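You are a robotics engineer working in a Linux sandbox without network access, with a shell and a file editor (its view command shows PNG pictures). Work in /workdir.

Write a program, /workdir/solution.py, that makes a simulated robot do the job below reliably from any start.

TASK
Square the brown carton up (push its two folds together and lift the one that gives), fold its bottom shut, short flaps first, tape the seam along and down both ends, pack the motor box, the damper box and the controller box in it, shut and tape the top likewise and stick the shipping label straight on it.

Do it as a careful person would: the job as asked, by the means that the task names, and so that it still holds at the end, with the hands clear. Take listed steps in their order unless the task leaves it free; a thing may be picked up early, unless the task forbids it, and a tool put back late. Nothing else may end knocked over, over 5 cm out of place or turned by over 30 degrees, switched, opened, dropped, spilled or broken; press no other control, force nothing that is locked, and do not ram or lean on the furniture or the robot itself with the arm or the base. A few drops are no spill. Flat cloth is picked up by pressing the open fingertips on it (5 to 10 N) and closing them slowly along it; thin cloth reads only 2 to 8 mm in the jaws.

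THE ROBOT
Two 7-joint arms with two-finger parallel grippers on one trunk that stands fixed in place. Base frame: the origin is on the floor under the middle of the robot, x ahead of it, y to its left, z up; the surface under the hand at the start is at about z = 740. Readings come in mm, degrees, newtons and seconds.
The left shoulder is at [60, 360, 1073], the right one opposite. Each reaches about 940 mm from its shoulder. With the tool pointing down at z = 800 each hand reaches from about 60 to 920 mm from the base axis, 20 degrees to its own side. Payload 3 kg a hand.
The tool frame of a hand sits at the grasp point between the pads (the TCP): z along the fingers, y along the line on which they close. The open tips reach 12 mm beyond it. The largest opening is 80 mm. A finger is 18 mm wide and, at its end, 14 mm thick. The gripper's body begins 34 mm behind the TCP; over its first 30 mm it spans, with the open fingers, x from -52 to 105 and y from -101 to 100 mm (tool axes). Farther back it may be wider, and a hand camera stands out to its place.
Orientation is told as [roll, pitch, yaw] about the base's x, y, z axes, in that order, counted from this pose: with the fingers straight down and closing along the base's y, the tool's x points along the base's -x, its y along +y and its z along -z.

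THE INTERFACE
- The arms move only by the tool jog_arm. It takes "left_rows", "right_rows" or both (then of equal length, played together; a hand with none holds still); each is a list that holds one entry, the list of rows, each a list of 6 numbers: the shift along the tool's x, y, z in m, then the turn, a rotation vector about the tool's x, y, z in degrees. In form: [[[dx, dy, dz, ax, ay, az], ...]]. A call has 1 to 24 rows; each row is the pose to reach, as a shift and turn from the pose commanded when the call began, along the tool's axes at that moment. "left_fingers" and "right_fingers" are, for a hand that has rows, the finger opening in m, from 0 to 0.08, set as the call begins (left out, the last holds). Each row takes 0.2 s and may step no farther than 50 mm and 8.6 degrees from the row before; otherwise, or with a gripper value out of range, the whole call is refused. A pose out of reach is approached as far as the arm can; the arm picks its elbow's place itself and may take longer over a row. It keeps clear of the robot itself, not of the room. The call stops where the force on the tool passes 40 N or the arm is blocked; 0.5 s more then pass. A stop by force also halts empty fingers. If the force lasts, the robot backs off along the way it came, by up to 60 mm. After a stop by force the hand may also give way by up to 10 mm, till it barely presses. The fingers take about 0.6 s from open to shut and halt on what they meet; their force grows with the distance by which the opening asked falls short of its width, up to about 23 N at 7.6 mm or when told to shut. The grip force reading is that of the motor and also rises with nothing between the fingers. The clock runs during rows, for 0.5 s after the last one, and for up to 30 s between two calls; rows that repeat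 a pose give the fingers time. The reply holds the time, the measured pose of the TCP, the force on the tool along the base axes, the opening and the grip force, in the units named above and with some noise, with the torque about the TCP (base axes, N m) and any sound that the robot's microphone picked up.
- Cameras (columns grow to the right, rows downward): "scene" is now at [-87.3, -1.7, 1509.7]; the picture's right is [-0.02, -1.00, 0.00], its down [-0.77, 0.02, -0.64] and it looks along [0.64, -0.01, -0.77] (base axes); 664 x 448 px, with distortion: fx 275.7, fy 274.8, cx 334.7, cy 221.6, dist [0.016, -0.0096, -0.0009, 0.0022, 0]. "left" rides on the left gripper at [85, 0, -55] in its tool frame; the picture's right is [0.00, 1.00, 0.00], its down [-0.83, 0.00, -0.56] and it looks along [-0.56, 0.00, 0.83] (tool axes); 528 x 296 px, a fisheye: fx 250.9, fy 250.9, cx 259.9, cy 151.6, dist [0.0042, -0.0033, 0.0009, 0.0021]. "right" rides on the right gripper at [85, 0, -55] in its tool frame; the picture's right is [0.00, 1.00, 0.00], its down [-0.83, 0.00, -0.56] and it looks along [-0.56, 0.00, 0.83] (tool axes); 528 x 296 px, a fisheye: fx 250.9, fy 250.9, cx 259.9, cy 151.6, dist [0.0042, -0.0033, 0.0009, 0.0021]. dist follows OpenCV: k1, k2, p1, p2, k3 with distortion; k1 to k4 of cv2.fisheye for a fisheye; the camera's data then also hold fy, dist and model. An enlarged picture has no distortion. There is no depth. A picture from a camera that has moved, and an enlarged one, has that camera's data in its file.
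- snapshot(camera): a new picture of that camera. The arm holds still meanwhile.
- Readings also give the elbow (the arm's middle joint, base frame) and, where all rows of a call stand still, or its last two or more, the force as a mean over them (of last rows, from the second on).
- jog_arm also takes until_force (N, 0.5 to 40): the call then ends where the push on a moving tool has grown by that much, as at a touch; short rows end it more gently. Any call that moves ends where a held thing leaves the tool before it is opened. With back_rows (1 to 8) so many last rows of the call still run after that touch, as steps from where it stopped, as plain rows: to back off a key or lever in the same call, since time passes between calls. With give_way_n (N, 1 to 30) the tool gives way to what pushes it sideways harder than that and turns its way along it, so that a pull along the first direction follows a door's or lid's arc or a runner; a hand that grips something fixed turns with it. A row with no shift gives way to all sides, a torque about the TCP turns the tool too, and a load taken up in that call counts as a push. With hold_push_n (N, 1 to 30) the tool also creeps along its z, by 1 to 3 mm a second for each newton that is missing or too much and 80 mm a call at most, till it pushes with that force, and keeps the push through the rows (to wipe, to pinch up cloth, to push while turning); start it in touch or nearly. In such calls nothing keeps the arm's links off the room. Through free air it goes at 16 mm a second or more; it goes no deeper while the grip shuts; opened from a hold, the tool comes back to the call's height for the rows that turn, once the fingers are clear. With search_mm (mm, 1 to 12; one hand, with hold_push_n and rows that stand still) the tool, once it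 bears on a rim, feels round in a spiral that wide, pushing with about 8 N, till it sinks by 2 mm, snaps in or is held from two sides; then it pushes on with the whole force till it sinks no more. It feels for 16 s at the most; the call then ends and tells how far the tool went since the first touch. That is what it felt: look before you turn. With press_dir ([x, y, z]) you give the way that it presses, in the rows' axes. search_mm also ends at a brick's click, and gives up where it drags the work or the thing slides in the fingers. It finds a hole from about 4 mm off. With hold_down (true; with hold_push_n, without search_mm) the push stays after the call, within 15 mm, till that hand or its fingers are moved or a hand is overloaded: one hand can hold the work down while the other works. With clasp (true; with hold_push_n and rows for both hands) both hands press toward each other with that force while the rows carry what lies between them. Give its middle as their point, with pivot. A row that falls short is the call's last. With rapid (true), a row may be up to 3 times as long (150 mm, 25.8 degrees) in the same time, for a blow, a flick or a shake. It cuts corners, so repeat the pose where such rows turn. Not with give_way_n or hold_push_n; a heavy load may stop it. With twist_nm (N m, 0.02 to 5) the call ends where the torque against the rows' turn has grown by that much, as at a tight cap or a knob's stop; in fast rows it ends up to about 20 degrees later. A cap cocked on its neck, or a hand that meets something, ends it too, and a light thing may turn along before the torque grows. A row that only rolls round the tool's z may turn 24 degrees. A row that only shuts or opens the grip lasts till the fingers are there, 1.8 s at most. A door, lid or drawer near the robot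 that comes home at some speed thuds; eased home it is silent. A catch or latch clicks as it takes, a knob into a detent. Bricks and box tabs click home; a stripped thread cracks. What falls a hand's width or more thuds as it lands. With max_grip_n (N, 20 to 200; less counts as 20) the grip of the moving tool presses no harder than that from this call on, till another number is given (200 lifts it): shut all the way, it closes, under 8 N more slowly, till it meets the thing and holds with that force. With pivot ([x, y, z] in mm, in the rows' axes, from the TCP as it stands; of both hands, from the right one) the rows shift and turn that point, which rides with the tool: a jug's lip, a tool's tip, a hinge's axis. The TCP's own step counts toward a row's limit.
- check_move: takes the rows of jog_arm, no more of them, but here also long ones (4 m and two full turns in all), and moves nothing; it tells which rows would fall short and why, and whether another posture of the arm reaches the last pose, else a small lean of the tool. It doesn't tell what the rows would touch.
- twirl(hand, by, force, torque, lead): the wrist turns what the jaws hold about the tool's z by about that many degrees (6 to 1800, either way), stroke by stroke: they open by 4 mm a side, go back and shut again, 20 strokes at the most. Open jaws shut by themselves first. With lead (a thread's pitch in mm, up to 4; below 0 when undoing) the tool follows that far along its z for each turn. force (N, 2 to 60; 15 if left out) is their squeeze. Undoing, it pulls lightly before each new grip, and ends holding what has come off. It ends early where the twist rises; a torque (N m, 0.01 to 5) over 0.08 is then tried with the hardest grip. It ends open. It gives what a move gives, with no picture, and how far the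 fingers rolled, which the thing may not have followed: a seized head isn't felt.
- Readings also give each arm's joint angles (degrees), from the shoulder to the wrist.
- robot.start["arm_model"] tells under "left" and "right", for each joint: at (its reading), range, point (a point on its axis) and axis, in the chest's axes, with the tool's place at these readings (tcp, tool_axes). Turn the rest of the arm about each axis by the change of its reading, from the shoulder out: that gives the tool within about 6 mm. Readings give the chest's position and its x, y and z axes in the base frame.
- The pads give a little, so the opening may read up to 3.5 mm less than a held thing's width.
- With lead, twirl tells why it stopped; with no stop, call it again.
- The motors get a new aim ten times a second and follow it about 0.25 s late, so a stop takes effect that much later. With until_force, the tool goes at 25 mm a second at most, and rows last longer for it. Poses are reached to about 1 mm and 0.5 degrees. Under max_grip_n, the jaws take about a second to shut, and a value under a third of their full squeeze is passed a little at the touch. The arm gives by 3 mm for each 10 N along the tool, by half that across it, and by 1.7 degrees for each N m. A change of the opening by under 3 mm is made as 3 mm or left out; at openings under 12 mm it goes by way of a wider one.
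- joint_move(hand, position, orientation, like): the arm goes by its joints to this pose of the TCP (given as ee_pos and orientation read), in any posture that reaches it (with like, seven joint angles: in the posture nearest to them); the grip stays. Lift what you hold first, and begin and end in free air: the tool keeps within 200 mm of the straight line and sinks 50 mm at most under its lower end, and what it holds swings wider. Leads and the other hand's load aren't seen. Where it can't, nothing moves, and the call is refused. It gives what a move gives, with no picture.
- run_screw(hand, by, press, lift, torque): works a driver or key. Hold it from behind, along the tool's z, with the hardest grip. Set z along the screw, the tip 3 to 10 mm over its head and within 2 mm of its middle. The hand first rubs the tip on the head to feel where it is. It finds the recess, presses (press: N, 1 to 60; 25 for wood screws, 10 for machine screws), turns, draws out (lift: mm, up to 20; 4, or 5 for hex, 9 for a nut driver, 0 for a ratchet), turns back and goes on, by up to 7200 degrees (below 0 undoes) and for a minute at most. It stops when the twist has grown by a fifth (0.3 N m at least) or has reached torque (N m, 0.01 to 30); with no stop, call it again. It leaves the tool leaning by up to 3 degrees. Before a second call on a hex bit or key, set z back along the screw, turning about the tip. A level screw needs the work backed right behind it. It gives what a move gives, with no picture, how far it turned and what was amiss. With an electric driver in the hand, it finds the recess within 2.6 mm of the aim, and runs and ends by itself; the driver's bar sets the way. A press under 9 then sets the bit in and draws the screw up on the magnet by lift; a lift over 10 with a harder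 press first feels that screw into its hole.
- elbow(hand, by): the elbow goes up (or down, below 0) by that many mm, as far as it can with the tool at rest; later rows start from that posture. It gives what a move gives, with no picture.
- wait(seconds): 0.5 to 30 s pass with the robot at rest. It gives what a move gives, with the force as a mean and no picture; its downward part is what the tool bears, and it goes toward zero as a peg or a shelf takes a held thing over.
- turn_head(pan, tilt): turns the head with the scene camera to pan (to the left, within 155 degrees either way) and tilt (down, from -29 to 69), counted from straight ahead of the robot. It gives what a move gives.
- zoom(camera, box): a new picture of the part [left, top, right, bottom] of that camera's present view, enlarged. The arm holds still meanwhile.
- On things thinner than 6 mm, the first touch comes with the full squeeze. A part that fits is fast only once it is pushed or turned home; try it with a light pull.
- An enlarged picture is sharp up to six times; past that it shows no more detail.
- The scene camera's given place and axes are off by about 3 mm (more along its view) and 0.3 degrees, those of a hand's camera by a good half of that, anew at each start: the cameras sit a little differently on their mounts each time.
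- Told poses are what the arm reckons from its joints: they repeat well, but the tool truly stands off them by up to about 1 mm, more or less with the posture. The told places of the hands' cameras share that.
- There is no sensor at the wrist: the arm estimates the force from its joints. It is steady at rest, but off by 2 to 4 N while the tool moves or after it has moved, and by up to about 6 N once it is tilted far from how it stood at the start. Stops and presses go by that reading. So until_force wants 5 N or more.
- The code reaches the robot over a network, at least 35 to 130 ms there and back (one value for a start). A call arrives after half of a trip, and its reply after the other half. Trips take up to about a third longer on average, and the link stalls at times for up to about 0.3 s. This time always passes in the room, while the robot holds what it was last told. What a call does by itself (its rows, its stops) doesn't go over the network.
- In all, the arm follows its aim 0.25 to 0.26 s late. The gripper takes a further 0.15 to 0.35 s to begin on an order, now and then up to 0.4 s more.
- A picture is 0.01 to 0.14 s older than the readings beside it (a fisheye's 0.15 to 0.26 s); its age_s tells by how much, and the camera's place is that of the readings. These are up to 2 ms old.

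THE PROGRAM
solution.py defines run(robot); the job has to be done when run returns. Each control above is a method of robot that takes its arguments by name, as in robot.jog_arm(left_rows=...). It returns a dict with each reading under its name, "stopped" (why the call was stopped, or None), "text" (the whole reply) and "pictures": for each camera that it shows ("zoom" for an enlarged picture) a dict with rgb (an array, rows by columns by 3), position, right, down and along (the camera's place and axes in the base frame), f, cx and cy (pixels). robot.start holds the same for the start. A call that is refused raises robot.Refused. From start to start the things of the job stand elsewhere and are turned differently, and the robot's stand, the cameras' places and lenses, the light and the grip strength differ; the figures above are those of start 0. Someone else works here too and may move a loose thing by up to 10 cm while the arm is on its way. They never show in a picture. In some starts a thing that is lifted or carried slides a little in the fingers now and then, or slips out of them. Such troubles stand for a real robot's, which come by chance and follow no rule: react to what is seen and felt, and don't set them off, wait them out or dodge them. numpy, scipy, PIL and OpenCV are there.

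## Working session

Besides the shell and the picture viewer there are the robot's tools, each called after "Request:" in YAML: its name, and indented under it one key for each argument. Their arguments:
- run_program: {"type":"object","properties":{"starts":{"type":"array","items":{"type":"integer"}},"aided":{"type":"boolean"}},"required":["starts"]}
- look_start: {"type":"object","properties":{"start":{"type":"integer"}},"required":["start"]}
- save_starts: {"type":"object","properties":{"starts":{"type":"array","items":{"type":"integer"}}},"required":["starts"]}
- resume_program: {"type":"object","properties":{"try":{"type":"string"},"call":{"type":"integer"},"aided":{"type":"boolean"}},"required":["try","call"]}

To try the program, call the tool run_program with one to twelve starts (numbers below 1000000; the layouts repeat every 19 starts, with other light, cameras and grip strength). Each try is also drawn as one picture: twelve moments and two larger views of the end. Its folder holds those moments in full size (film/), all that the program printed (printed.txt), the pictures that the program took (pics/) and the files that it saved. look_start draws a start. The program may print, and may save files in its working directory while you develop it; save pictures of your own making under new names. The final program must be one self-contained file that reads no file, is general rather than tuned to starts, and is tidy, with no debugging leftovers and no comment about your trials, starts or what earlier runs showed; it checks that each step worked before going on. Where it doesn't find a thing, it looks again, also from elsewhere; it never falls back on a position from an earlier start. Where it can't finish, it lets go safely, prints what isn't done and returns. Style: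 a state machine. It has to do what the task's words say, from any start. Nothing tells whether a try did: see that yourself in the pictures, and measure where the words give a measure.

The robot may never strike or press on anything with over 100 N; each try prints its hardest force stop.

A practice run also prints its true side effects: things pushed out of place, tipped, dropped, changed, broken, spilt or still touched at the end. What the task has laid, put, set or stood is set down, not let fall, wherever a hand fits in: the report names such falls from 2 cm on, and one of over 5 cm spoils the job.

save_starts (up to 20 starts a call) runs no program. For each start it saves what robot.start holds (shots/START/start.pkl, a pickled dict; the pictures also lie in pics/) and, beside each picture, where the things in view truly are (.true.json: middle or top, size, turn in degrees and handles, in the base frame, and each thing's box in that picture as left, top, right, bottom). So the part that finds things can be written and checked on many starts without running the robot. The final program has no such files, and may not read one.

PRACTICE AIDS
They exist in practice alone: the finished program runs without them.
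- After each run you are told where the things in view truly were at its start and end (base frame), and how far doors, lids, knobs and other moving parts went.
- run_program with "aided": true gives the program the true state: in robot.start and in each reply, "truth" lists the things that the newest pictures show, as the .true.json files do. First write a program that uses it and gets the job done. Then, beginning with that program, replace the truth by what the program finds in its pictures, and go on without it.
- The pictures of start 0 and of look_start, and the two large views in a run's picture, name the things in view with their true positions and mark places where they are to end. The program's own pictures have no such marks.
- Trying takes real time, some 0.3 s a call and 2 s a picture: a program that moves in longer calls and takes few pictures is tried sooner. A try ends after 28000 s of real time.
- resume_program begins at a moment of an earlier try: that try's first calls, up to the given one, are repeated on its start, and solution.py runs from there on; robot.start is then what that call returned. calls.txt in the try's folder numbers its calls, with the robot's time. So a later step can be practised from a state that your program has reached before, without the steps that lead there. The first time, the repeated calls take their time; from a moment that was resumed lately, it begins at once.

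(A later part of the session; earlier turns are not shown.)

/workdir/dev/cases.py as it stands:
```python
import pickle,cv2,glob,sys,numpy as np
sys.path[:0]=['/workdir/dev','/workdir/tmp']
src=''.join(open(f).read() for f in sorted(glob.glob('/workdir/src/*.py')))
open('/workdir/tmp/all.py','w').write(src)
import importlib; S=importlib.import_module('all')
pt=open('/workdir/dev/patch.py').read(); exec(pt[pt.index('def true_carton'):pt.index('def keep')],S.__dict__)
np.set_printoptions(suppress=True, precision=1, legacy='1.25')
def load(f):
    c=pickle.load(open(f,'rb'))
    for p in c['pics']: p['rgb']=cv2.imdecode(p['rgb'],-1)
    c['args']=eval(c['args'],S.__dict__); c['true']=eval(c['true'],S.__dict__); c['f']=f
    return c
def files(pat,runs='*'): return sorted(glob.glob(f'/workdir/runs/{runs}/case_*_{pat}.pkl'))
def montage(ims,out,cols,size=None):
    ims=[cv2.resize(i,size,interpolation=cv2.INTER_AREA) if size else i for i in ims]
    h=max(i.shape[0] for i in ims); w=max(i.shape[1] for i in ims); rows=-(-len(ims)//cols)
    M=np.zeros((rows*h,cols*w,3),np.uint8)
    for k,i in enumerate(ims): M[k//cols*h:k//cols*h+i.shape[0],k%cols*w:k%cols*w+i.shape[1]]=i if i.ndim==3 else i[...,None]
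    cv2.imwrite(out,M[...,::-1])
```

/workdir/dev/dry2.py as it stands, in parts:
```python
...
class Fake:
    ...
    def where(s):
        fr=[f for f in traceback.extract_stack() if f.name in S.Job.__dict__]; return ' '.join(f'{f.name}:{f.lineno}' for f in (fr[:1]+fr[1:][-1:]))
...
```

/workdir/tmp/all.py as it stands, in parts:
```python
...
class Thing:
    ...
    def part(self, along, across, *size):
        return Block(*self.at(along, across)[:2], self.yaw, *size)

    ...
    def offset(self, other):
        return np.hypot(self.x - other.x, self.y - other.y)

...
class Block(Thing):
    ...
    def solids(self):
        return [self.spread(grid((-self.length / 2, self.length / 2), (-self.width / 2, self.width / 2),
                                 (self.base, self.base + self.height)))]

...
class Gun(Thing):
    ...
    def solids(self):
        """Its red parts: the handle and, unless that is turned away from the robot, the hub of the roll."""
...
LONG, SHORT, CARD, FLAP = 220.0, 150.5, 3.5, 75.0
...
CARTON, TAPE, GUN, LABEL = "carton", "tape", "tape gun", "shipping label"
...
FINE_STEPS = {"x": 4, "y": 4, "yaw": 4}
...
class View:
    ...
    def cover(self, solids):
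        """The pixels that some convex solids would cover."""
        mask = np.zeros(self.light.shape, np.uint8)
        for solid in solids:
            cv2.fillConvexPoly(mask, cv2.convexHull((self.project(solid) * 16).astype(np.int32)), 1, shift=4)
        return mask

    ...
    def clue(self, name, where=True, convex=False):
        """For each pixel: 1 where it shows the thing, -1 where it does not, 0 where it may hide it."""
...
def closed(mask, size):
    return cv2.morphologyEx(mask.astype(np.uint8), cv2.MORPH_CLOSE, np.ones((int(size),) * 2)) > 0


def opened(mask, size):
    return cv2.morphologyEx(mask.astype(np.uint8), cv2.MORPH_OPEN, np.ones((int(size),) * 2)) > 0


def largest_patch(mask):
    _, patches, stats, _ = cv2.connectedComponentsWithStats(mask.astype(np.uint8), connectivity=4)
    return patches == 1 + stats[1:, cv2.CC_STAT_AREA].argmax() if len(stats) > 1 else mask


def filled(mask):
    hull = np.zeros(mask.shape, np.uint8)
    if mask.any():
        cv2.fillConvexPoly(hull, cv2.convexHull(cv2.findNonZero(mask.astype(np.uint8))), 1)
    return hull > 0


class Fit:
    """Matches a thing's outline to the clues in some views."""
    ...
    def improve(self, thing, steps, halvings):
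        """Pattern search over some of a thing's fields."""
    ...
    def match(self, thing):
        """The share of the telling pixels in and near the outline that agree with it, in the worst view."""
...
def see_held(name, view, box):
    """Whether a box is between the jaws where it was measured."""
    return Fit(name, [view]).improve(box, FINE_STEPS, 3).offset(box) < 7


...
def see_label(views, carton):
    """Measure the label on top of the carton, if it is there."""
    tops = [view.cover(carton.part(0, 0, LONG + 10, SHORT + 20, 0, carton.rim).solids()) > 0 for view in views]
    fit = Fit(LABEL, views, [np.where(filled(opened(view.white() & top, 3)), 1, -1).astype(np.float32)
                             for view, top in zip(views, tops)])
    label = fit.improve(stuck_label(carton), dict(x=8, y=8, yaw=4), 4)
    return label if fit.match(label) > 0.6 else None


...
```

```bash
cd /workdir; sed -n 1,420p src/h_job.py
```

```text
# ---------------------------------------------------------------- the job

STEPS = ["square the carton", "fold the bottom shut", "tape the bottom", "turn the carton upright",
         *[f"pack the {name}" for name in BOX_SIZES], "fold the top shut", "tape the top", "stick the label on"]
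TRIES = 12


class Job:
    """The state machine. Each state is a method that ends with a look at the work; what is seen picks the next."""

    def __init__(self, robot):
        self.robot = robot
        self.arms = Arms(robot)
        self.eyes = Eyes(robot, self.arms)
        self.bench = None
        self.carton = Carton(0, 0, -95, LYING, 2)
        self.outcome = None
        self.things, self.bumps, self.views = {}, [], []
        self.squaring_site = self.folding_site = self.taping_site = self.gun_home = None
        self.ways_back = {}
        self.tries, self.jammed, self.gun_away = 0, False, False
        self.done = set()

    def run(self, state):
        visits = Counter()
        while state and visits[state, len(self.done)] < TRIES:
            visits[state, len(self.done)] += 1
            self.tries = visits[state, len(self.done)]
            try:
                state()
                state = self.next_state()
            except Exception as trouble:
                print(f"{state.__name__}: {trouble}")
                if isinstance(trouble, Slip):
                    self.ways_back = {}
                self.let_go()
                state = self.next_state() if isinstance(trouble, Moved) else self.survey
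        self.let_go()
        missing = [step for step in STEPS if step not in self.done]
        print("Not done: " + ", ".join(missing) if missing else "All done.")

    def next_state(self):
        carton = self.carton
        if self.gun_away:
            return self.return_gun
        if "tape the top" in self.done:
            if "stick the label on" in self.done:
                return None
            return self.rub_label if see_label(self.views, carton) else self.lay_label
        if self.boxes_in(self.needed_room()):
            return self.clear_table
        if carton.stance == LYING:
            if abs(carton.shear - 90) < 14:
                self.done.add("square the carton")
                return self.stand_carton
            return self.square if self.can_square() else self.slide_carton
        if carton.stance == UPRIGHT:
            self.done.add("turn the carton upright")
            if self.loose_boxes():
                return self.spread_flaps if max(carton.left, carton.right) > -28 else self.pack
        elif "tape the bottom" in self.done:
            return self.roll_over
        if min(carton.near, carton.far) < 60:
            if self.jammed or max(carton.left, carton.right) > 7:
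                return self.spread_flaps if self.stands_at(self.taping_site) else self.turn_for_long_flaps
            if min(carton.left, carton.right) < -22:
                return self.raise_flaps
            return self.fold_short_flaps if self.stands_at(self.folding_site) else self.turn_for_short_flaps
        if min(carton.left, carton.right) < 32:
            return self.fold_long_flaps if self.stands_at(self.taping_site) else self.turn_for_long_flaps
        self.done.add("fold the top shut" if carton.stance == UPRIGHT else "fold the bottom shut")
        return self.tape

    def stands_at(self, site):
        return self.carton.offset(site) < 18 and abs(self.carton.yaw - site.yaw) < 5

    def can_square(self):
        things = self.obstacles(*BOX_SIZES)
        return squaring_plan(self.carton).rating(things) > min(20, squaring_plan(self.squaring_site).rating(things) - 8)

    def loose_boxes(self):
        return [name for name in BOX_SIZES if f"pack the {name}" not in self.done]

    def boxes_in(self, room):
        return [name for name in BOX_SIZES if name in self.things and self.things[name].distance(room) < 12]

    def needed_room(self):
        return self.squaring_room() if self.carton.stance == LYING else self.working_room()

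    def working_room(self):
        """The room near the table that taping, turning over and packing will take."""
        points = np.vstack([working_plan(self.taping_site).points(), hand_points(gun_grip(self.gun_home), 50)])
        return points[points[:, 2] < TABLE + 70]

    def squaring_room(self):
        """The room near the table that sliding the flat carton, squaring it and standing it up will take."""
        carton = self.carton
        site = carton if carton.shear > 20 or self.can_square() else self.squaring_site
        standing = replace(site, stance=BOTTOM_UP, shear=90)
        points = [standing.toward(self.folding_site, share).points() for share in (0, 0.5, 1)]
        points += [place.points() for place in sliding_way(carton, site, self.obstacles(*BOX_SIZES))[:-1:2]]
        if "square the carton" in self.done or abs(carton.shear - 90) < 14:
            points += [hand_points(lifting_pose(carton, back)) for back in (0, 50)]
        else:
            points.append(squaring_plan(site).points())
        points = np.vstack(points)
        return points[points[:, 2] < TABLE + 70]

    def obstacles(self, *without):
        return [self.bench, *self.bumps] + [thing for name, thing in self.things.items() if name not in without]

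    # ------------------------------------------------------------ getting there and away

    def safe_height(self):
        top = max(carton.blocks()[0].height for carton in self.shapes()[:2])
        return TABLE + max(260, top + 90)

    def overheads(self, hand, pose):
        """Poses at a safe height over another, drawn in towards the shoulder more and more."""
        high = shifted(pose, Z * max(0, self.safe_height() - hand_points(pose)[:, 2].min()))
        inward = heading(bearing(SHOULDER[hand] - pose[0]))
        options = [shifted(high, inward * way) for way in range(0, 260, 25)]
        return [option for option in options
                if Plan([(hand, option)], margin=80).rating([self.bench], 10) > 10] or options

    def approach(self, hand, pose, then=None):
        self.arms.travel(hand, self.overheads(hand, pose)[::2], then or pose)

    def innermost_first(self, point):
        """The order in which the hands can take up places on either side of a point."""
        return sorted(HANDS, key=lambda hand: SIDE[hand] * (self.arms.aim[hand][0] - point)[1])

    def approach_both(self, pose_of, first, then):
        for hand in self.innermost_first(self.carton.at()):
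            self.approach(hand, pose_of(self.carton, hand, *first), pose_of(self.carton, hand, *then))

    def rise(self, *hands):
        """Lift hands out of the work."""
        ways = {}
        for hand in hands:
            pose, top = self.arms.aim[hand], self.overheads(hand, self.arms.aim[hand])[0]
            ways[hand] = [shifted(pose, Z * (top[0] - pose[0])[2] * 0.6), top]
        self.arms.glide(**ways)

    def put_back(self, hand):
        if hand in self.ways_back:
            self.ways_back[hand]()
            del self.ways_back[hand]

    def withdraw(self, hand):
        point, axes = self.arms.aim[hand]
        if point[2] < self.safe_height() - 1:
            self.arms.grip(hand, self.arms.width(hand) + 20)
            if axes[2, 2] > -0.7:
                self.arms.shift(hand, -50 * axes[:, 2], step=15)
            self.rise(hand)

    def let_go(self):
        """Put back what is held, open the hands and take them to rest. A hindered hand tries again after the other."""
        for last_try, hand in product((False, True), ("right", "left")):
            for step in (self.put_back, self.withdraw, self.arms.rest):
                try:
                    step(hand)
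                except (Trouble, self.robot.Refused) as trouble:
                    print(f"letting go: {trouble}")
                    if last_try or isinstance(trouble, Slip):
                        self.ways_back.pop(hand, None)
                    if not last_try:
                        break

    # ------------------------------------------------------------ looking

    def view(self, hand, point, distance, azimuths, pulls=(0, 60, 120)):
        """Bring a hand's camera over a point, as near to the first of some sides as suits the arm."""
        def pose(azimuth, pull, sink):
            inward = heading(bearing(SHOULDER[hand] - point))
            return viewing_pose(point + pull * inward, distance - sink, azimuth)

        (azimuth, pull, sink), _ = choose(
            list(product(azimuths, pulls, (0, 60))), lambda option: Plan([(hand, pose(*option))]), [self.bench],
            lambda option: 0.25 * abs(option[0] - azimuths[0]) + 0.2 * (option[1] + option[2]))
        self.arms.travel(hand, [pose(azimuth + SIDE[hand] * more, pull, sink) for more in (0, 15, 30)])

    def overviews(self):
        """Views of the table: the scene camera's and, as long as more are wanted, the hands'."""
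        self.arms.rest(*HANDS)
        yield self.eyes.overview()
        for hand, ahead, across in (("left", 200, 180), ("right", 250, 600), ("right", 200, 300)):
            point = np.array([self.bench.front + ahead, self.bench.left - across, TABLE])
            self.view(hand, point, 520, [SIDE[hand] * side for side in (100, 130, 160)])
            picture = self.eyes.close_up(hand, point, 420)
            self.arms.rest(hand)
            yield picture

    def look_round(self):
        """Find the carton and the loose things, wherever they are. What has stayed put is known better already."""
        wanted = [CARTON, GUN, LABEL] + self.loose_boxes()
        for picture in self.overviews():
            self.bench = self.bench or see_bench(picture)
            for name in list(wanted):
                try:
                    if name == CARTON:
                        self.carton, self.outcome = spot_carton(picture, self.bench, self.shapes()), None
                    else:
                        seen = spot(name, picture, self.bench)
                        if name not in self.things or seen.offset(self.things[name]) > 15:
                            self.things[name] = seen
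                    wanted.remove(name)
                except Lost:
                    pass
            if not wanted:
                break
        if self.carton.stance == UPRIGHT:
            wanted += self.boxes_in(self.carton.spread(grid(range(-80, 81, 20), (-40, 0, 40), (10,))))
        self.things = {name: thing for name, thing in self.things.items() if name not in wanted}
        if CARTON in wanted or wanted and self.taping_site is None:
            raise Lost("not to be found: " + ", ".join(wanted))

    def found(self, name):
        if name not in self.things:
            raise Lost(f"the {name} is not to be found")
        return self.things[name]

    def shapes(self):
        """What the carton may be like: as the work in hand is to leave it, or as it was last seen."""
        shapes = [self.outcome, self.carton] if self.outcome else [self.carton]
        if self.carton.stance == LYING:
            shapes += [replace(self.carton, shear=shear) for shear in (2, 25, 45, 65, 88) if shear != self.carton.shear]
        return shapes

    def look_at_carton(self):
        """Measure the carton with both hand cameras."""
        outline = self.shapes()[0].blocks()[0]
        middle = outline.at(up=outline.height / 2)
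        for hand in self.innermost_first(middle):
            self.view(hand, middle, 440, [SIDE[hand] * side for side in (100, 115, 130, 145, 85)])
        self.views = [self.eyes.close_up(hand, middle, 240) for hand in HANDS]
        self.carton, self.outcome = see_carton(self.views, self.shapes()), None

    def look_down_at(self, hand, name, pose):
        """Measure a thing from above the pose that is to take it."""
        hover = shifted(pose, 150 * Z)
        self.approach(hand, hover, pose)
        self.arms.move(hand, hover, grip=80)
        expected = self.things[name]
        picture = self.eyes.close_up(hand, expected.at(up=40), 190 if name == GUN else 110)
        self.things[name] = seen = see(name, picture, expected)
        if not seen.resembles(expected):
            raise Moved(f"the {name} has moved")
        return seen

    # ------------------------------------------------------------ boxes

    def reach_for(self, name, hand, pose, opening):
        """Go the last of the way to a box warily. A place where the hand is stopped is avoided from then on."""
        try:
            self.arms.move(hand, pose, step=8, mode=WARY)
        except Trouble:
            self.bumps.append(bump(self.arms.aim[hand], opening, self.obstacles(name) + [self.carton]))
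            raise

    def take_box(self, hand, name, box, hold):
        self.things[name] = box
        box = self.look_down_at(hand, name, box_grip(box, *hold))
        grip = box_grip(box, *hold)
        self.arms.move(hand, shifted(grip, 40 * Z), grip=jaw_opening(box))
        self.reach_for(name, hand, grip, jaw_opening(box))
        if not -11 < self.arms.grip(hand, 0) - box.width < 7:
            raise Trouble(f"the {name} is not in the hand")
        if self.tries < 6 and not see_held(name, self.eyes.close_up(hand, box.at(up=20), 80), box):
            raise Trouble(f"the {name} is not held at the right place")
        return grip

    def release_box(self, hand, box):
        self.arms.grip(hand, box.width + 13)
        self.arms.shift(hand, 20 * Z, step=8)
        self.bumps = []

    def park(self, names, room):
        """Move one of some boxes, or else one that hems them in, out of the room that is needed now."""
        span = range(-100, 101, 25)
        near = np.vstack([self.things[name].spread(grid(span, span, (0,))) for name in names])
        neighbours = [name for name in self.boxes_in(near) if name not in names]
        for least, (boxes, kept_free) in product((16, 4), ((names, room), (neighbours, np.vstack([room, near])))):
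            if (any(self.carry_off(name, kept_free, least) for name in boxes)
                    or any(self.nudge(name, kept_free, least) for name in boxes)
                    or any(self.slide_aside(name, kept_free) for name in boxes)):
                return
        raise Trouble("a box is hemmed in")

    def carry_off(self, name, room, least):
        """Carry a box out of some room, if that can be done; best to where it is handy later."""
        things = self.obstacles(name) + [self.carton]
        ways = [(hand, *choose_taking(hand, self.things[name], things)) for hand in ("right", "left")]
        ways = sorted((way for way in ways if way[3] > least), key=lambda way: -min(25, way[3]))
        later = np.vstack([room, self.working_room()])
        demands = (later, 25, 42, True), (later, 16, 30, True), (later, 16, 30, False), (room, 10, 30, False)
        for demand, (hand, box, hold, _) in product(demands, ways):
            spot = self.free_spot(name, hand, box, hold, *demand)
            if spot:
                self.carry(name, hand, box, hold, spot)
                return True
        return False

    def free_spot(self, name, hand, box, hold, room, least, apart, handy):
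        bench, things = self.bench, self.obstacles(name) + [self.carton]
        packing = packing_carton(self.taping_site), self.obstacles(name)
        working_room = self.working_room()
        others = [self.things[other] for other in BOX_SIZES if other in self.things and other != name]
        spots = [replace(box, x=x, y=y, yaw=yaw) for x in bench.front + np.arange(40, 420, 15)
                 for y in bench.left - np.arange(30, 880, 15) for yaw in range(-135, 181, 45)
                 if hand == "right" or y > -150]
        spots.sort(key=lambda spot: spot.offset(box) + 0.2 * abs(wrap(spot.yaw - box.yaw)))
        for spot in spots:
            outline = spot.points()
            if not (bench.holds(spot) and spot.distance(room) > 6 + min(least, 16)
                    and clearance(outline, others) > apart and clearance(outline, things) > 14):
                continue
            then_standing = [self.folding_site] if spot.distance(working_room) < 12 else []
            if (taking_plan(hand, spot, hold).rating(things + then_standing, least) > least
                    and (not handy or packing_grip(name, spot, *packing)[1] > 22)
                    and (spot.height <= TALLEST or choose_toppling(spot, bench, things))
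                    and Plan([(hand, pose) for pose in carrying_way(hand, box, spot, hold, things)]).rating([], 0) > 0):
                return spot
        return None

    def carry(self, name, hand, box, hold, spot):
        self.arms.rest(OTHER[hand])
        grip = self.take_box(hand, name, box, hold)
        spot = self.things[name].toward(spot, 1)
        way = carrying_way(hand, self.things[name], spot, hold, self.obstacles(name) + [self.carton])
        goal = box_grip(spot, *hold)
        self.ways_back[hand] = lambda: self.arms.move(hand, way[0], grip, step=15)
        self.arms.move(hand, *way, shifted(goal, 20 * Z), step=25)
        self.ways_back = {}
        self.arms.lower(hand, goal)
        self.release_box(hand, spot)
        self.things[name] = spot
        self.rise(hand)

    def nudge(self, name, room, least):
        """Push a box that cannot be carried off away from what hems it in, if that can be done."""
        push = choose_raking(self.things[name], room, self.bench, self.obstacles(name) + [self.carton], least)
        if push:
            self.push_box(name, *push)
        return bool(push)

    def topple_box(self, name):
        """Push over a box that stands too tall for the carton; first move it if it has no room to lie down."""
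        push = choose_toppling(self.things[name], self.bench, self.obstacles(name) + [self.carton])
        if push:
            self.push_box(name, *push)
        else:
            self.park([name], self.working_room())

    def push_box(self, name, hand, hold, start, goal):
        arms, things = self.arms, self.obstacles(name) + [self.carton]
        arms.rest(OTHER[hand])
        error = self.look_down_at(hand, name, raking_pose(start, *hold)).at() - start.at()
        start, goal = start.moved(error), goal.moved(error)
        gap = max((4, 7, 10), key=lambda gap: min(
            gap - 2, clearance(hand_points(raking_pose(start, *hold, gap), 0), things)))
        arms.move(hand, raking_pose(start, *hold, gap, 60), grip=0)
        self.reach_for(name, hand, raking_pose(start, *hold, gap), 0)
        self.reach_for(name, hand, raking_pose(goal, *hold), 0)
        arms.move(hand, raking_pose(goal, *hold, 5), raking_pose(goal, *hold, 5, 40), step=10)
        self.things[name] = replace(self.things[name], x=goal.x, y=goal.y)
        self.rise(hand)
        self.look_down_at(hand, name, raking_pose(goal, *hold))

    def slide_aside(self, name, room):
        """Slide the carton away from a box that it hems in, if it has a flap to take it by."""
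        carton = self.carton
        if carton.stance not in (BOTTOM_UP, UPRIGHT) or carton.left > 10:
            return False
        place = choose_aside(carton, self.things[name], room, self.bench, self.obstacles(name))
        if place is None or place.offset(carton) + abs(place.yaw - carton.yaw) < 20:
            return False
        self.turn_carton(place)
        return True

    # ------------------------------------------------------------ states

    def survey(self):
        """Find everything anew. The first time, true the scene camera by the hands' and share out the table."""
        self.look_round()
        rough = self.carton
        self.look_at_carton()
        if self.taping_site is None:
            self.eyes.scene_error += np.clip(rough.at(SHORT / 2) - self.carton.at(SHORT / 2), -20, 20)
            carton, self.bench, self.things = self.carton, None, {}
            self.look_round()
            self.carton, self.gun_home = carton, self.things[GUN]
            self.squaring_site, self.folding_site, self.taping_site = choose_sites(
                carton, self.bench, self.obstacles(*BOX_SIZES))

    def clear_table(self):
        room = self.needed_room()
        self.park(self.boxes_in(room), room)
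        if not self.boxes_in(room):
            self.look_at_carton()

    def slide_carton(self):
        """Bring the flat carton to where both hands can get at its folds; one hand only if the other cannot reach."""
        arms, carton, site, things = self.arms, self.carton, self.squaring_site, self.obstacles()
        way = sliding_way(carton, site, self.obstacles(*BOX_SIZES))[::2]
        holds = {"left": choose_pressing("left", way, things, [(-75, -25), (-40, -40), (-60, -90), (0, -90)]),
                 "right": choose_pressing("right", way, things, [(215, -25), (185, 25)])}
        if min(rating for _, rating in holds.values()) < 8:
            way = [carton.moved(share * (site.at(SHORT / 2) - carton.at(SHORT / 2))) for share in (0, 0.4, 0.8)]
            holds = {"right": choose_pressing("right", way, things, [(75, -25), (120, -25)])}
            arms.rest("left")

        def pressing(*keys):
            return {hand: [pressing_pose(place, *hold, up) for place, up in keys] for hand, (hold, _) in holds.items()}

        for hand in self.innermost_first(carton.at(SHORT / 2)):
            if hand in holds:
```

```bash
cd /workdir; sed -n 420,816p src/h_job.py
```

```text
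            if hand in holds:
                self.approach(hand, *pressing((carton, 0))[hand])
        arms.glide(**pressing((carton, 80), (carton, 12)), grip=0)
        arms.glide(**pressing((carton, -5)), step=4)
        self.outcome = way[-1]
        arms.glide(**pressing(*[(place, -5) for place in way[1:]]), step=7, swing=2)
        arms.glide(**pressing((way[-1], 15)), step=6)
        self.rise(*holds)
        self.look_at_carton()

    def square(self):
        """Push the two folds together, lift the one that gives and swing it past square."""
        arms, carton, start = self.arms, self.carton, self.carton.shear

        def raising(*keys):
            return [raising_pose(carton, *key) for key in keys]

        poses = {"left": backing_pose(carton, start, 10), "right": raising_pose(carton, start, -14)}
        for hand in self.innermost_first(carton.at(SHORT / 2)):
            self.approach(hand, poses[hand])
        arms.glide(left=[backing_pose(carton, start, 10, up) for up in (100, 25)],
                   right=raising((start, -14, 100), (start, -14, 25)), grip=80)
        arms.glide(left=[backing_pose(carton, start, 10)], right=raising((start, -14)), step=5, mode=WARY)
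        arms.move("left", backing_pose(carton, start), step=5)
        if start < 8:
            self.break_folds()
        else:
            arms.move("right", *raising((start, -14, -4), (start, 2, -4)), step=5)
        keys = [(shear, 120 / shear) for shear in (20, 32, 45, 60, 70, 76) if shear > (start if start > 8 else 40)]
        if keys:
            arms.glide(left=[backing_pose(carton, shear) for shear, _ in keys], right=raising(*keys), step=7)
        arms.press("right", 22, *[arms.aim["right"]] * 20)
        self.outcome = replace(carton, shear=85)
        arms.move("left", *[backing_pose(carton, *key) for key in ((90, 12, 20), (90, 60, 110), (45, 190, 260))])
        for force, shears in ((22, (max(start, 76), 84, 92, 100)), (10, (100, 105, 110, 115, 120, 125))):
            poses = raising(*[(shear,) for shear in shears])
            arms.press("right", force, *[shifted(pose, arms.aim["right"][0] - poses[0][0]) for pose in poses], step=7)
        arms.move("right", *raising((135,)), step=4)
        self.robot.wait(seconds=8)
        arms.move("right", *raising((120, 0, 4), (105, 0, 6), (90, -3, 8), (80, -8, 25)), step=8)
        self.rise("right")
        self.look_at_carton()

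    def break_folds(self):
        """Squeeze the flat carton and lift its right fold; the push eases if the walls part."""
        arms, carton = self.arms, self.carton

        def push(*keys, step):
            arms.move("right", *[raising_pose(carton, *key) for key in keys], step=step)
            return arms.force("right") @ carton.e

        for up in (0, -1.5, 1.5):
            if push((2, -14, up), (2, 22, up), step=4) > 12:
                if push((6, 22, up), (10, 19, up), (15, 15), (20, 11), (30, 8), step=6) < 16:
                    return
                push((15, 15), (2, 15, up), step=8)
            push((2, -14, up), step=6)
        raise Trouble("neither fold gives")

    def stand_carton(self):
        """Lift the squared carton by a flap and stand it bottom up."""
        arms, carton, site = self.arms, self.carton, self.folding_site
        way = choose_tipping(carton, site, self.obstacles())
        arms.rest("right")
        self.approach("left", lifting_pose(carton, 60), lifting_pose(carton))
        arms.move("left", lifting_pose(carton, 60), grip=36)
        arms.move("left", lifting_pose(carton), step=12, mode=WARY)
        self.pinch()
        self.outcome = replace(site, shear=carton.shear)
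        arms.move("left", *way[:-1], step=18, swing=5)
        arms.move("left", way[-1], step=4)
        self.unpinch()
        self.look_at_carton()

    def pinch(self):
        if not 0.8 < self.arms.grip("left", 0) < 8:
            raise Trouble("the flap is not in the hand")

    def unpinch(self):
        self.arms.grip("left", 30)
        self.arms.shift("left", -45 * self.arms.aim["left"][1][:, 2], step=15)
        self.rise("left")

    def turn_carton(self, site):
        """Slide the open carton to a site by its left flap."""
        carton = self.carton
        self.outcome = goal = carton.toward(site, 1)
        self.arms.rest("right")
        self.approach("left", pinching_pose(carton, 50))
        self.arms.move("left", pinching_pose(carton, 50), grip=44)
        self.arms.move("left", pinching_pose(carton), step=12, mode=WARY)
        self.pinch()
        self.arms.move("left", *[pinching_pose(carton.toward(goal, share)) for share in np.linspace(0, 1, 6)[1:]],
                       step=8, swing=3)
        self.unpinch()
        self.look_at_carton()

    def turn_for_short_flaps(self):
        self.turn_carton(self.folding_site)

    def turn_for_long_flaps(self):
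        self.turn_carton(self.taping_site)

    def fold_short_flaps(self):
        """Fold both short flaps well past flat, so that they stay down. They jam on a long flap that leans in."""
        arms, carton = self.arms, self.carton
        self.approach_both(short_flap_pose, (0, 110, 15, 25), (60, 60))
        arms.move_both(short_flap_pose, carton, (0, 110, 15, 25), grip=80, step=25)
        arms.move_both(short_flap_pose, carton, (0, 60, 15, 15), step=10, mode=WARY)
        self.jammed = True
        arms.move_both(short_flap_pose, carton, (0, 60), (20, 60), (40, 60), step=5, mode=WARY)
        self.jammed = False
        arms.move_both(short_flap_pose, carton, (60, 60), (80, 60), (90, 57, 20), (100, 52, 25), (105, 40, 20),
                       (115, 32), (135, 30, 10), (150, 30, 8), (161, 30, 5), step=5.5)
        self.robot.wait(seconds=4)
        self.carton = replace(carton, near=86, far=86)
        arms.move_both(short_flap_pose, carton, (135, 30, 10), (120, 30), (90, 30), (45, 45), (0, 80, 15, 20), step=10)
        self.rise(*HANDS)
        self.look_at_carton()

    def swing_long_flaps(self, goal, rest):
        """Push both long flaps in to an angle, from which they spring back to another."""
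        arms, carton = self.arms, self.carton
        start = min(carton.left, carton.right, 0) - 22
        self.outcome = replace(carton, left=rest, right=rest)
        self.approach_both(long_flap_pose, (start, 105), (goal,))
        arms.move_both(long_flap_pose, carton, (start, 105), grip=60, step=20)
        arms.move_both(long_flap_pose, carton, (start,), step=10, mode=WARY)
        arms.move_both(long_flap_pose, carton, *[(angle,) for angle in np.linspace(start, goal, 9)[1:]], step=5.5)
        self.robot.wait(seconds=3)
        back = rest - 15
        arms.move_both(long_flap_pose, carton, *[(angle,) for angle in np.linspace(goal, back, 4)[1:]],
                       (back - 10, 100), step=10)
        self.rise(*HANDS)
        self.look_at_carton()

    def fold_long_flaps(self):
        self.swing_long_flaps(86, 50)

    def raise_flaps(self):
        self.swing_long_flaps(6, -7)

    def tape(self):
        """Tape the upper seam, unless it is seen to be taped."""
        if not self.is_taped():
            self.use_gun()
            self.look_at_carton()
            if not self.is_taped():
                raise Trouble("the tape has gaps")
        if self.carton.stance == UPRIGHT:
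            self.carton = replace(self.carton, left=90, right=90, sealed=True)
        self.done.add("tape the top" if self.carton.stance == UPRIGHT else "tape the bottom")

    def is_taped(self):
        carton = self.carton
        if min(carton.left, carton.right) < 72:
            return False
        far_end = carton.at(LONG / 2, 0, carton.rim - 20)
        self.arms.rest("left")
        self.view("right", far_end, 260, [carton.yaw - aside for aside in (30, 45, 60)], pulls=[0])
        back = self.eyes.close_up("right", far_end, 110)
        self.arms.rest("right")
        return see_tape([self.eyes.close_up("scene", carton.at(up=carton.rim), 170), *self.views, back], carton)

    def use_gun(self):
        """Hold the long flaps down, fetch the gun, lay the tape and put the gun back."""
        arms, carton = self.arms, self.carton
        self.gun_home = self.look_down_at("right", GUN, gun_grip(self.found(GUN), lean=0))
        self.approach("left", seam_holding_pose(carton, 70), seam_holding_pose(carton, 0))
        arms.move("left", seam_holding_pose(carton, 75), grip=78)
        arms.move("left", seam_holding_pose(carton, -4), step=6)
        grip = self.take_gun(self.gun_home)
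        beside = shifted(taping_pose(carton, 560 - carton.x, 45), -130 * carton.n)
        arms.move("right", shifted(grip, 70 * Z), shifted(grip, 190 * Z + min(0, 560 - grip[0][0]) * X), beside,
                  taping_pose(carton, 150, 35), step=25, swing=5)
        self.lay_tape()
        arms.move("left", side_holding_pose(carton, 30), side_holding_pose(carton, 120, 60), step=20)
        self.put_back("right")
        self.rise(*HANDS)

    def return_gun(self):
        """Bring the gun back to its place after it has slipped from the hand."""
        self.arms.rest("left")
        gun = self.look_down_at("right", GUN, gun_grip(self.found(GUN), lean=0))
        if gun.hub_side:
            return self.topple_gun(gun)
        if gun.offset(self.gun_home) > 20 or abs(gun.yaw - self.gun_home.yaw) > 12:
            self.take_gun(gun)
            self.put_back("right")
        self.gun_away = False
        self.rise("right")

    def topple_gun(self, gun):
        """Tilt the standing gun past its balance, so that it comes to lie on its plate."""
        arms = self.arms
        arms.move("right", toppling_pose(gun, 0, 50))
        arms.move("right", toppling_pose(gun, 0), step=10, mode=WARY)
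        arms.grip("right", 0)
        arms.move("right", *[toppling_pose(gun, tilt) for tilt in (15, 30, 45)], step=8)
        arms.grip("right", 80)
        arms.move("right", toppling_pose(gun, 45, 60), step=10)
        del self.things[GUN]
        self.rise("right")
        self.look_round()

    def take_gun(self, gun):
        """A finger first pushes the gun a little by its roll, so that it is held at just the right place."""
        arms, pushed = self.arms, gun.moved(6 * gun.e)
        arms.move("right", shifted(gun_grip(gun, 14, 15), 45 * Z), grip=46)
        arms.move("right", gun_grip(gun, 14, 15), step=10, mode=WARY)
        arms.grip("right", 28)
        arms.move("right", gun_grip(pushed, 0, 15), gun_grip(pushed), step=3, swing=2)
        if not 17 < arms.grip("right", 0) < 27:
            raise Trouble("the tape gun is not in the hand")
        self.gun_away, self.ways_back["right"] = True, self.lay_gun
        del self.things[GUN]
        return gun_grip(pushed)

    def lay_tape(self):
        """Run the roller up the far end, along the seam and down the near end."""
        arms, carton, handle, longer = self.arms, self.carton, self.arms.width("right"), 0

        def roll(*keys, **how):
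            """Take the roller through some places; tell whether tape was heard to come off the roll."""
            arms.heard.clear()
            arms.move("right", *[taping_pose(carton, *key, longer=longer) for key in keys], **how)
            if arms.width("right") > handle + 3:
                raise Trouble("the tape gun has twisted in the hand")
            return arms.heard["rip"]

        def press_on(end, heights, tilt):
            """The jaws can keep up little force across the handle, so press afresh at each height of an end wall."""
            along = 114
            for up in heights:
                while not roll((end * 127, up + 3, tilt), *[(end * along, up, tilt)] * 2, step=4):
                    along -= 3
                    if along < 105:
                        return False
            return True

        roll((137, 0), (137, -45), step=20)
        if not press_on(1, (-48, -27, -6), 0):
            raise Trouble("the tape does not take")
        self.outcome = replace(carton, left=90, right=90, near=90, far=90)
        roll((117, 8), (115, 15), (102, 15), step=3)
        longer = arms.bear_down("right", 9) + 7
        if longer < -6:
            raise Trouble("the roller has missed the carton's top")
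        roll((55, 8), step=5)
        arms.move("left", seam_holding_pose(carton, 30), side_holding_pose(carton, 60, 56),
                  side_holding_pose(carton, 20), grip=60)
        arms.move("left", side_holding_pose(carton, -5), step=4)
        roll((0, 6.5, 24), (-70, 3.5, 50), (-112, 3.5, 50), step=6, swing=3)
        roll((-124, 6.5, 55), (-131, 0, 62), (-131, -8, 70), step=3, swing=3)
        press_on(-1, (-10, -29, -48), 70)
        roll((-135, -46, 70), (-160, -20, 45), (-170, 60, 25), step=8)

    def lay_gun(self):
        grip = gun_grip(self.gun_home)
        self.arms.shift("right", 60 * Z, step=20)
        self.arms.move("right", shifted(grip, 220 * Z), shifted(grip, 30 * Z), step=30, swing=5)
        self.arms.lower("right", shifted(grip, Z / 2))
        self.arms.grip("right", 50)
        self.arms.shift("right", -50 * grip[1][:, 2], step=20)
        self.things[GUN], self.gun_away = self.gun_home, False

    def roll_over(self):
        """Clasp the carton and roll it a quarter turn away, twice, so that it stands on its bottom."""
        arms, carton = self.arms, self.carton
        site = rolled_site(self.taping_site, ON_END if carton.stance == BOTTOM_UP else UPRIGHT)
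        goal, flaps = carton.toward(site, 1), 90 if site.stance == ON_END else 0

        def rolling(start, hand, roll, *key):
            return clasping_pose(start.toward(goal, min(1, roll / 45)), hand, roll, *key)

        self.approach_both(rolling, (0, 0, 50), (0, 0, 0))
        arms.move_both(rolling, carton, (0, 100, 50), (0, 0, 15), grip=50 if carton.stance == BOTTOM_UP else 70)
        arms.move_both(rolling, carton, (0, 0, -4), step=4)
        self.outcome = replace(site, left=flaps, right=flaps, near=flaps, far=flaps)
        arms.move_both(rolling, carton, *[(roll, 10, -4) for roll in range(0, 91, 10)], step=10, swing=4)
        arms.move_both(rolling, carton, (90, -0.5, -4), (90, -0.5, 12), step=3.5)
        arms.move_both(rolling, carton, (90, 20, 50))
        self.rise(*HANDS)
        self.look_at_carton()

    def spread_flaps(self):
        """Bend the long flaps outward, to make room for the hand."""
        arms, carton = self.arms, self.carton
        start = -np.clip(max(carton.left, carton.right), 0, 20)
        self.outcome, self.jammed = replace(carton, left=-39, right=-39), False
        self.approach_both(spreading_pose, (start, 110, 14), (40, 58))
        arms.move_both(spreading_pose, carton, (start, 110, 14), grip=60, step=20)
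        arms.move_both(spreading_pose, carton, (start, 60, 14), step=10, mode=WARY)
        arms.move_both(spreading_pose, carton, (20, 60), (40, 58), (60, 55), (80, 55), step=6)
        arms.move_both(spreading_pose, carton, (50, 58), (20, 62), (10, 100, 5), step=15)
        self.rise(*HANDS)
        self.look_at_carton()

    def pack(self):
        """Put the next box into the carton, unless it is seen there; first move it if the hand has no room."""
        name, site = self.loose_boxes()[0], packing_carton(self.taping_site)
        if not see_packed(name, self.views, self.carton):
            if self.found(name).height > TALLEST:
                return self.topple_box(name)
            carton = self.carton if self.stands_at(site) else site
            box, rating = packing_grip(name, self.things[name], carton, self.obstacles(name))
            if rating < (20 if self.tries < 4 else 3):
                return self.park([name], self.working_room())
            if carton is site:
                return self.turn_carton(site)
            self.put_in(name, box)
            self.look_at_carton()
            if not see_packed(name, self.views, self.carton):
                raise Trouble(f"the {name} is not in the carton")
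        self.things.pop(name, None)
        self.done.add(f"pack the {name}")

    def put_in(self, name, box):
        arms, carton, berth = self.arms, self.carton, BERTHS[name]
        arms.rest("left")
        grip = self.take_box("right", name, box, berth.hold)
        box = self.things[name]
        way, goal = packing_way(name, box, carton), box_grip(packed_box(name, box, carton), *berth.hold)
        over = way[-1]
        aside = shifted(goal, berth.sidestep * carton.n)
        way_in = [shifted(over, -60 * Z), shifted(aside, 70 * Z)]
        self.ways_back["right"] = lambda: arms.move("right", way[0], grip, step=15)
        arms.move("right", *way, step=30)
        self.ways_back = {}
        arms.raise_elbow("right")
        arms.move("right", *way_in, step=15)
        arms.move("right", shifted(aside, 35 * Z), shifted(goal, 20 * Z), shifted(goal, 12 * Z), step=6)
        arms.lower("right", goal)
        self.release_box("right", box)
        arms.move("right", *way_in[::-1], over, step=14)
        self.rise("right")

    def lay_label(self):
        """Peel the label off its feeder, lay one end down and let go once the left hand presses on that."""
        arms, carton = self.arms, self.carton
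        pinch = choose_pinch(self.found(LABEL), self.obstacles(LABEL) + [carton])
        target = stuck_label(carton)
        arms.rest("left")
        label = self.look_down_at("right", LABEL, peeling_pose(self.things[LABEL], pinch, 48, 4))

        def peeling(*keys):
            return [peeling_pose(label, pinch, *key) for key in keys]

        def laying(*keys):
            return [laying_pose(target, pinch, *key) for key in keys]

        def dabbing(*keys):
            return [dabbing_pose(target, *key) for key in keys]

        arms.move("right", *peeling((90, 20)), grip=36)
        arms.move("right", *peeling((75, 3), (40, 3), (19 + 31 * cos(pinch.pitch), 31 * sin(pinch.pitch))), step=6)
        arms.grip("right", 0)
        arms.move("right", *peeling((38, 45), (45, 80), (70, 130)), step=8)
        self.rise("right")
        arms.travel("right", laying((61, 190), (100, 220)), *laying((88, 42)))
        self.approach("left", *dabbing((-170, 150, 60), (-42, 0, 0)))
        arms.move("left", *dabbing((-130, 80, 50)), grip=16)
        arms.move("right", *laying((58, 108)), step=15)
        arms.move("right", *laying((58, 88), (70, 66), (88, 42)), step=4)
        arms.move("left", *dabbing((-60, 10, 20), (-42, 0, 10)), step=15)
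        arms.move("left", *dabbing((-42, 0, -3)), step=3)
        arms.grip("right", 30)
        arms.move("right", *laying((112, 38), (135, 45)), step=4)
        arms.shift("right", 60 * Z, 120 * Z - 220 * target.n - 80 * target.e)
        arms.rest("right")
        arms.move("left", *dabbing((-42, 0, 12)), step=4)
        self.rise("left")
        self.look_at_carton()

    def rub_label(self):
        """Press the label on all over."""
        arms, label = self.arms, see_label(self.views, self.carton)
        arms.rest("right")
        self.approach("left", dabbing_pose(label, -40, 0, 0))
        arms.move("left", dabbing_pose(label, -40, 0, 25), grip=0)
        for place in product((-40, 0, 40), (0, 26, -26)):
            way_down = [dabbing_pose(label, *place, up) for up in (14, 8, 4, 1, -1)]
            arms.move("left", shifted(arms.aim["left"], 12 * Z), *way_down, step=15)
            arms.bear_down("left", 10)
        self.rise("left")
        self.look_at_carton()
        label = see_label(self.views, self.carton)
        if label is None:
            raise Trouble("the label has come off")
        if abs(label.yaw - self.carton.yaw) > 5:
            print("The label is askew.")
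        self.done.add("stick the label on")


def run(robot):
    job = Job(robot)
    job.run(job.survey)
```

```bash
cd /workdir; python - <<'E'
import sys; sys.path.insert(0,'dev'); from ed import *
sub(G,'''    """Whether a box is between the jaws where it was measured."""
    return Fit(name, [view]).improve(box, FINE_STEPS, 3).offset(box) < 7
''','''    """Whether a box is between the jaws where it was measured, as far as it can be seen."""
    fit = Fit(name, [view])
    held = fit.improve(box, FINE_STEPS, 3)
    return held.offset(box) < 7 or fit.match(held) < 0.65
''')
sub(G,'''    tops = [view.cover(carton.part(0, 0, LONG + 10, SHORT + 20, 0, carton.rim).solids()) > 0 for view in views]
    fit = Fit(LABEL, views, [np.where(filled(opened(view.white() & top, 3)), 1, -1).astype(np.float32)
                             for view, top in zip(views, tops)])
    label =''','''    def clue(view):
        top = view.cover(carton.part(0, 0, LONG + 10, SHORT + 20, 0, carton.rim).solids()) > 0
        white = opened(view.white() & top, 3)
        return np.where(filled(white & largest_patch(closed(white, view.f // 25))), 1, -1).astype(np.float32)

    fit = Fit(LABEL, views, [clue(view) for view in views])
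    label =''')
E
awk 'length>120' src/*.py; cat dev/build.py; head -30 tmp/sites3.py; cat dev/all.py | head -30
```

```text
"""python dev/build.py [final | aided | blind] [try call]  -> solution.py"""
import sys,glob,re
mode=sys.argv[1]
src=''.join(open(f).read() for f in sorted(glob.glob('/workdir/src/*.py')))
if mode!='final':
    res='None'
    extra=[a for a in sys.argv if a.endswith('.py')][1:]; sys.argv=[a for a in sys.argv if a not in extra]
    if len(sys.argv)>3:
        run=glob.glob(f'/workdir/runs/{sys.argv[2]}*')[0]
        for l in open(run+'/states.txt'):
            k,rest=l.split(' ',1)
            if k==sys.argv[3]: res=repr((int(k),rest.strip()))
        assert res!='None'
    src+=f'\nMODE={mode!r}\nRESUME={res}\n'+open('/workdir/dev/patch.py').read()
    for f in extra: src+=open(f).read()
open('/workdir/solution.py','w').write(src)
import sys,warnings,time,json; sys.path.insert(0,'/workdir/dev'); warnings.simplefilter('ignore')
from cases import *
from all import *
b=S.brief; P=json.load(open('tmp/perceived.json'))
def parts(plan,obs):
    pts=plan.points(); cl=[(round(bl.distance(pts),1),type(t).__name__[0]+str(i)) for t in obs for i,bl in enumerate(t.blocks())]
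    ms=[];ws=[]
    for k,(h,p) in enumerate(plan.moves):
        j,m=postures(h,p)
        ms.append((round(m.max(),1) if len(m) else -100,k))
        if len(m): ws.append((round(clearance(wrist_points(h,p,j[m.argmax()]),obs)-WRIST_RADIUS,1),k))
    return sorted(cl)[:2],min(ms),min(ws)
if __name__=='__main__':
  for k in sorted(P,key=lambda k:(int(k.split('start')[1])%19,k))[int(sys.argv[1])::2]:
    c,bench,things=eval(P[k]); obs=[bench,*things.values()]
    sq,fo,ta=choose_sites(c,bench,obs)
    print(f"{int(k.split('start')[1])%19:2d}",k[:3]+k[9:],f'{ta.x:.0f} {ta.y} {ta.yaw}',*parts(working_plan(ta),obs),'fold',round(folding_plan(fo).rating(obs)),'sq',round(squaring_plan(sq).rating(obs)))cat: dev/all.py: No such file or directory
```

```bash
cd /workdir; python dev/build.py final; ls runs/126_start189 | head -20; cat dev/proof.py; cat dev/cases.py | head -30
```

```text
calls.txt
film
film.png
pics
printed.txt
solution.py
"""python dev/proof.py run -> tmp/proof.png : per start, the tape checks (near, far) of bottom and top and the last look."""
import sys,glob,json,re,os
import numpy as np
from PIL import Image,ImageDraw
dirs=sorted(glob.glob(f'/workdir/runs/{sys.argv[1]}_start*'),key=lambda d:int(d.split('start')[1]))
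if len(sys.argv)>2: dirs=[d for d in dirs if d.split('start')[1] in sys.argv[2:]]
S=200
sheet=Image.new('RGB',(S*8,S*len(dirs)))
for r,d in enumerate(dirs):
    js=sorted(glob.glob(d+'/pics/*_zoom.json'))
    info=[json.load(open(j)) for j in js]
    def scene(i): return abs(i['position'][2]-1510)<60 and i['position'][0]<50
    f=[i.get('f',i.get('fx')) for i in info]
    fo=min(f[k] for k in range(len(js)) if scene(info[k]))
    checks=[k for k in range(len(js)) if scene(info[k]) and f[k]>fo*1.6]
    pick=[]
    for k in ([checks[0],checks[-1]] if checks else []): pick+=[k,k-2,k-1]
    pick+=[len(js)-2,len(js)-1]
    for c,k in enumerate(pick):
        im=Image.open(js[k][:-5]+'.png').convert('RGB'); w,h=im.size
        m=0.12 if c in(1,4,6,7) else 0
        im=im.crop((int(w*m),int(h*m),int(w*(1-m)),int(h*(1-m)))); im.thumbnail((S,S),Image.LANCZOS); sheet.paste(im,(c*S,r*S))
    ImageDraw.Draw(sheet).text((2,r*S+2),d.split('start')[1]+f' ({len(checks)})',fill='yellow')
sheet.save('/workdir/tmp/proof.png')
import pickle,cv2,glob,sys,numpy as np
sys.path[:0]=['/workdir/dev','/workdir/tmp']
src=''.join(open(f).read() for f in sorted(glob.glob('/workdir/src/*.py')))
open('/workdir/tmp/all.py','w').write(src)
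import importlib; S=importlib.import_module('all')
pt=open('/workdir/dev/patch.py').read(); exec(pt[pt.index('def true_carton'):pt.index('def keep')],S.__dict__)
np.set_printoptions(suppress=True, precision=1, legacy='1.25')
def load(f):
    c=pickle.load(open(f,'rb'))
    for p in c['pics']: p['rgb']=cv2.imdecode(p['rgb'],-1)
    c['args']=eval(c['args'],S.__dict__); c['true']=eval(c['true'],S.__dict__); c['f']=f
    return c
def files(pat,runs='*'): return sorted(glob.glob(f'/workdir/runs/{runs}/case_*_{pat}.pkl'))
def montage(ims,out,cols,size=None):
    ims=[cv2.resize(i,size,interpolation=cv2.INTER_AREA) if size else i for i in ims]
    h=max(i.shape[0] for i in ims); w=max(i.shape[1] for i in ims); rows=-(-len(ims)//cols)
    M=np.zeros((rows*h,cols*w,3),np.uint8)
    for k,i in enumerate(ims): M[k//cols*h:k//cols*h+i.shape[0],k%cols*w:k%cols*w+i.shape[1]]=i if i.ndim==3 else i[...,None]
    cv2.imwrite(out,M[...,::-1])
```

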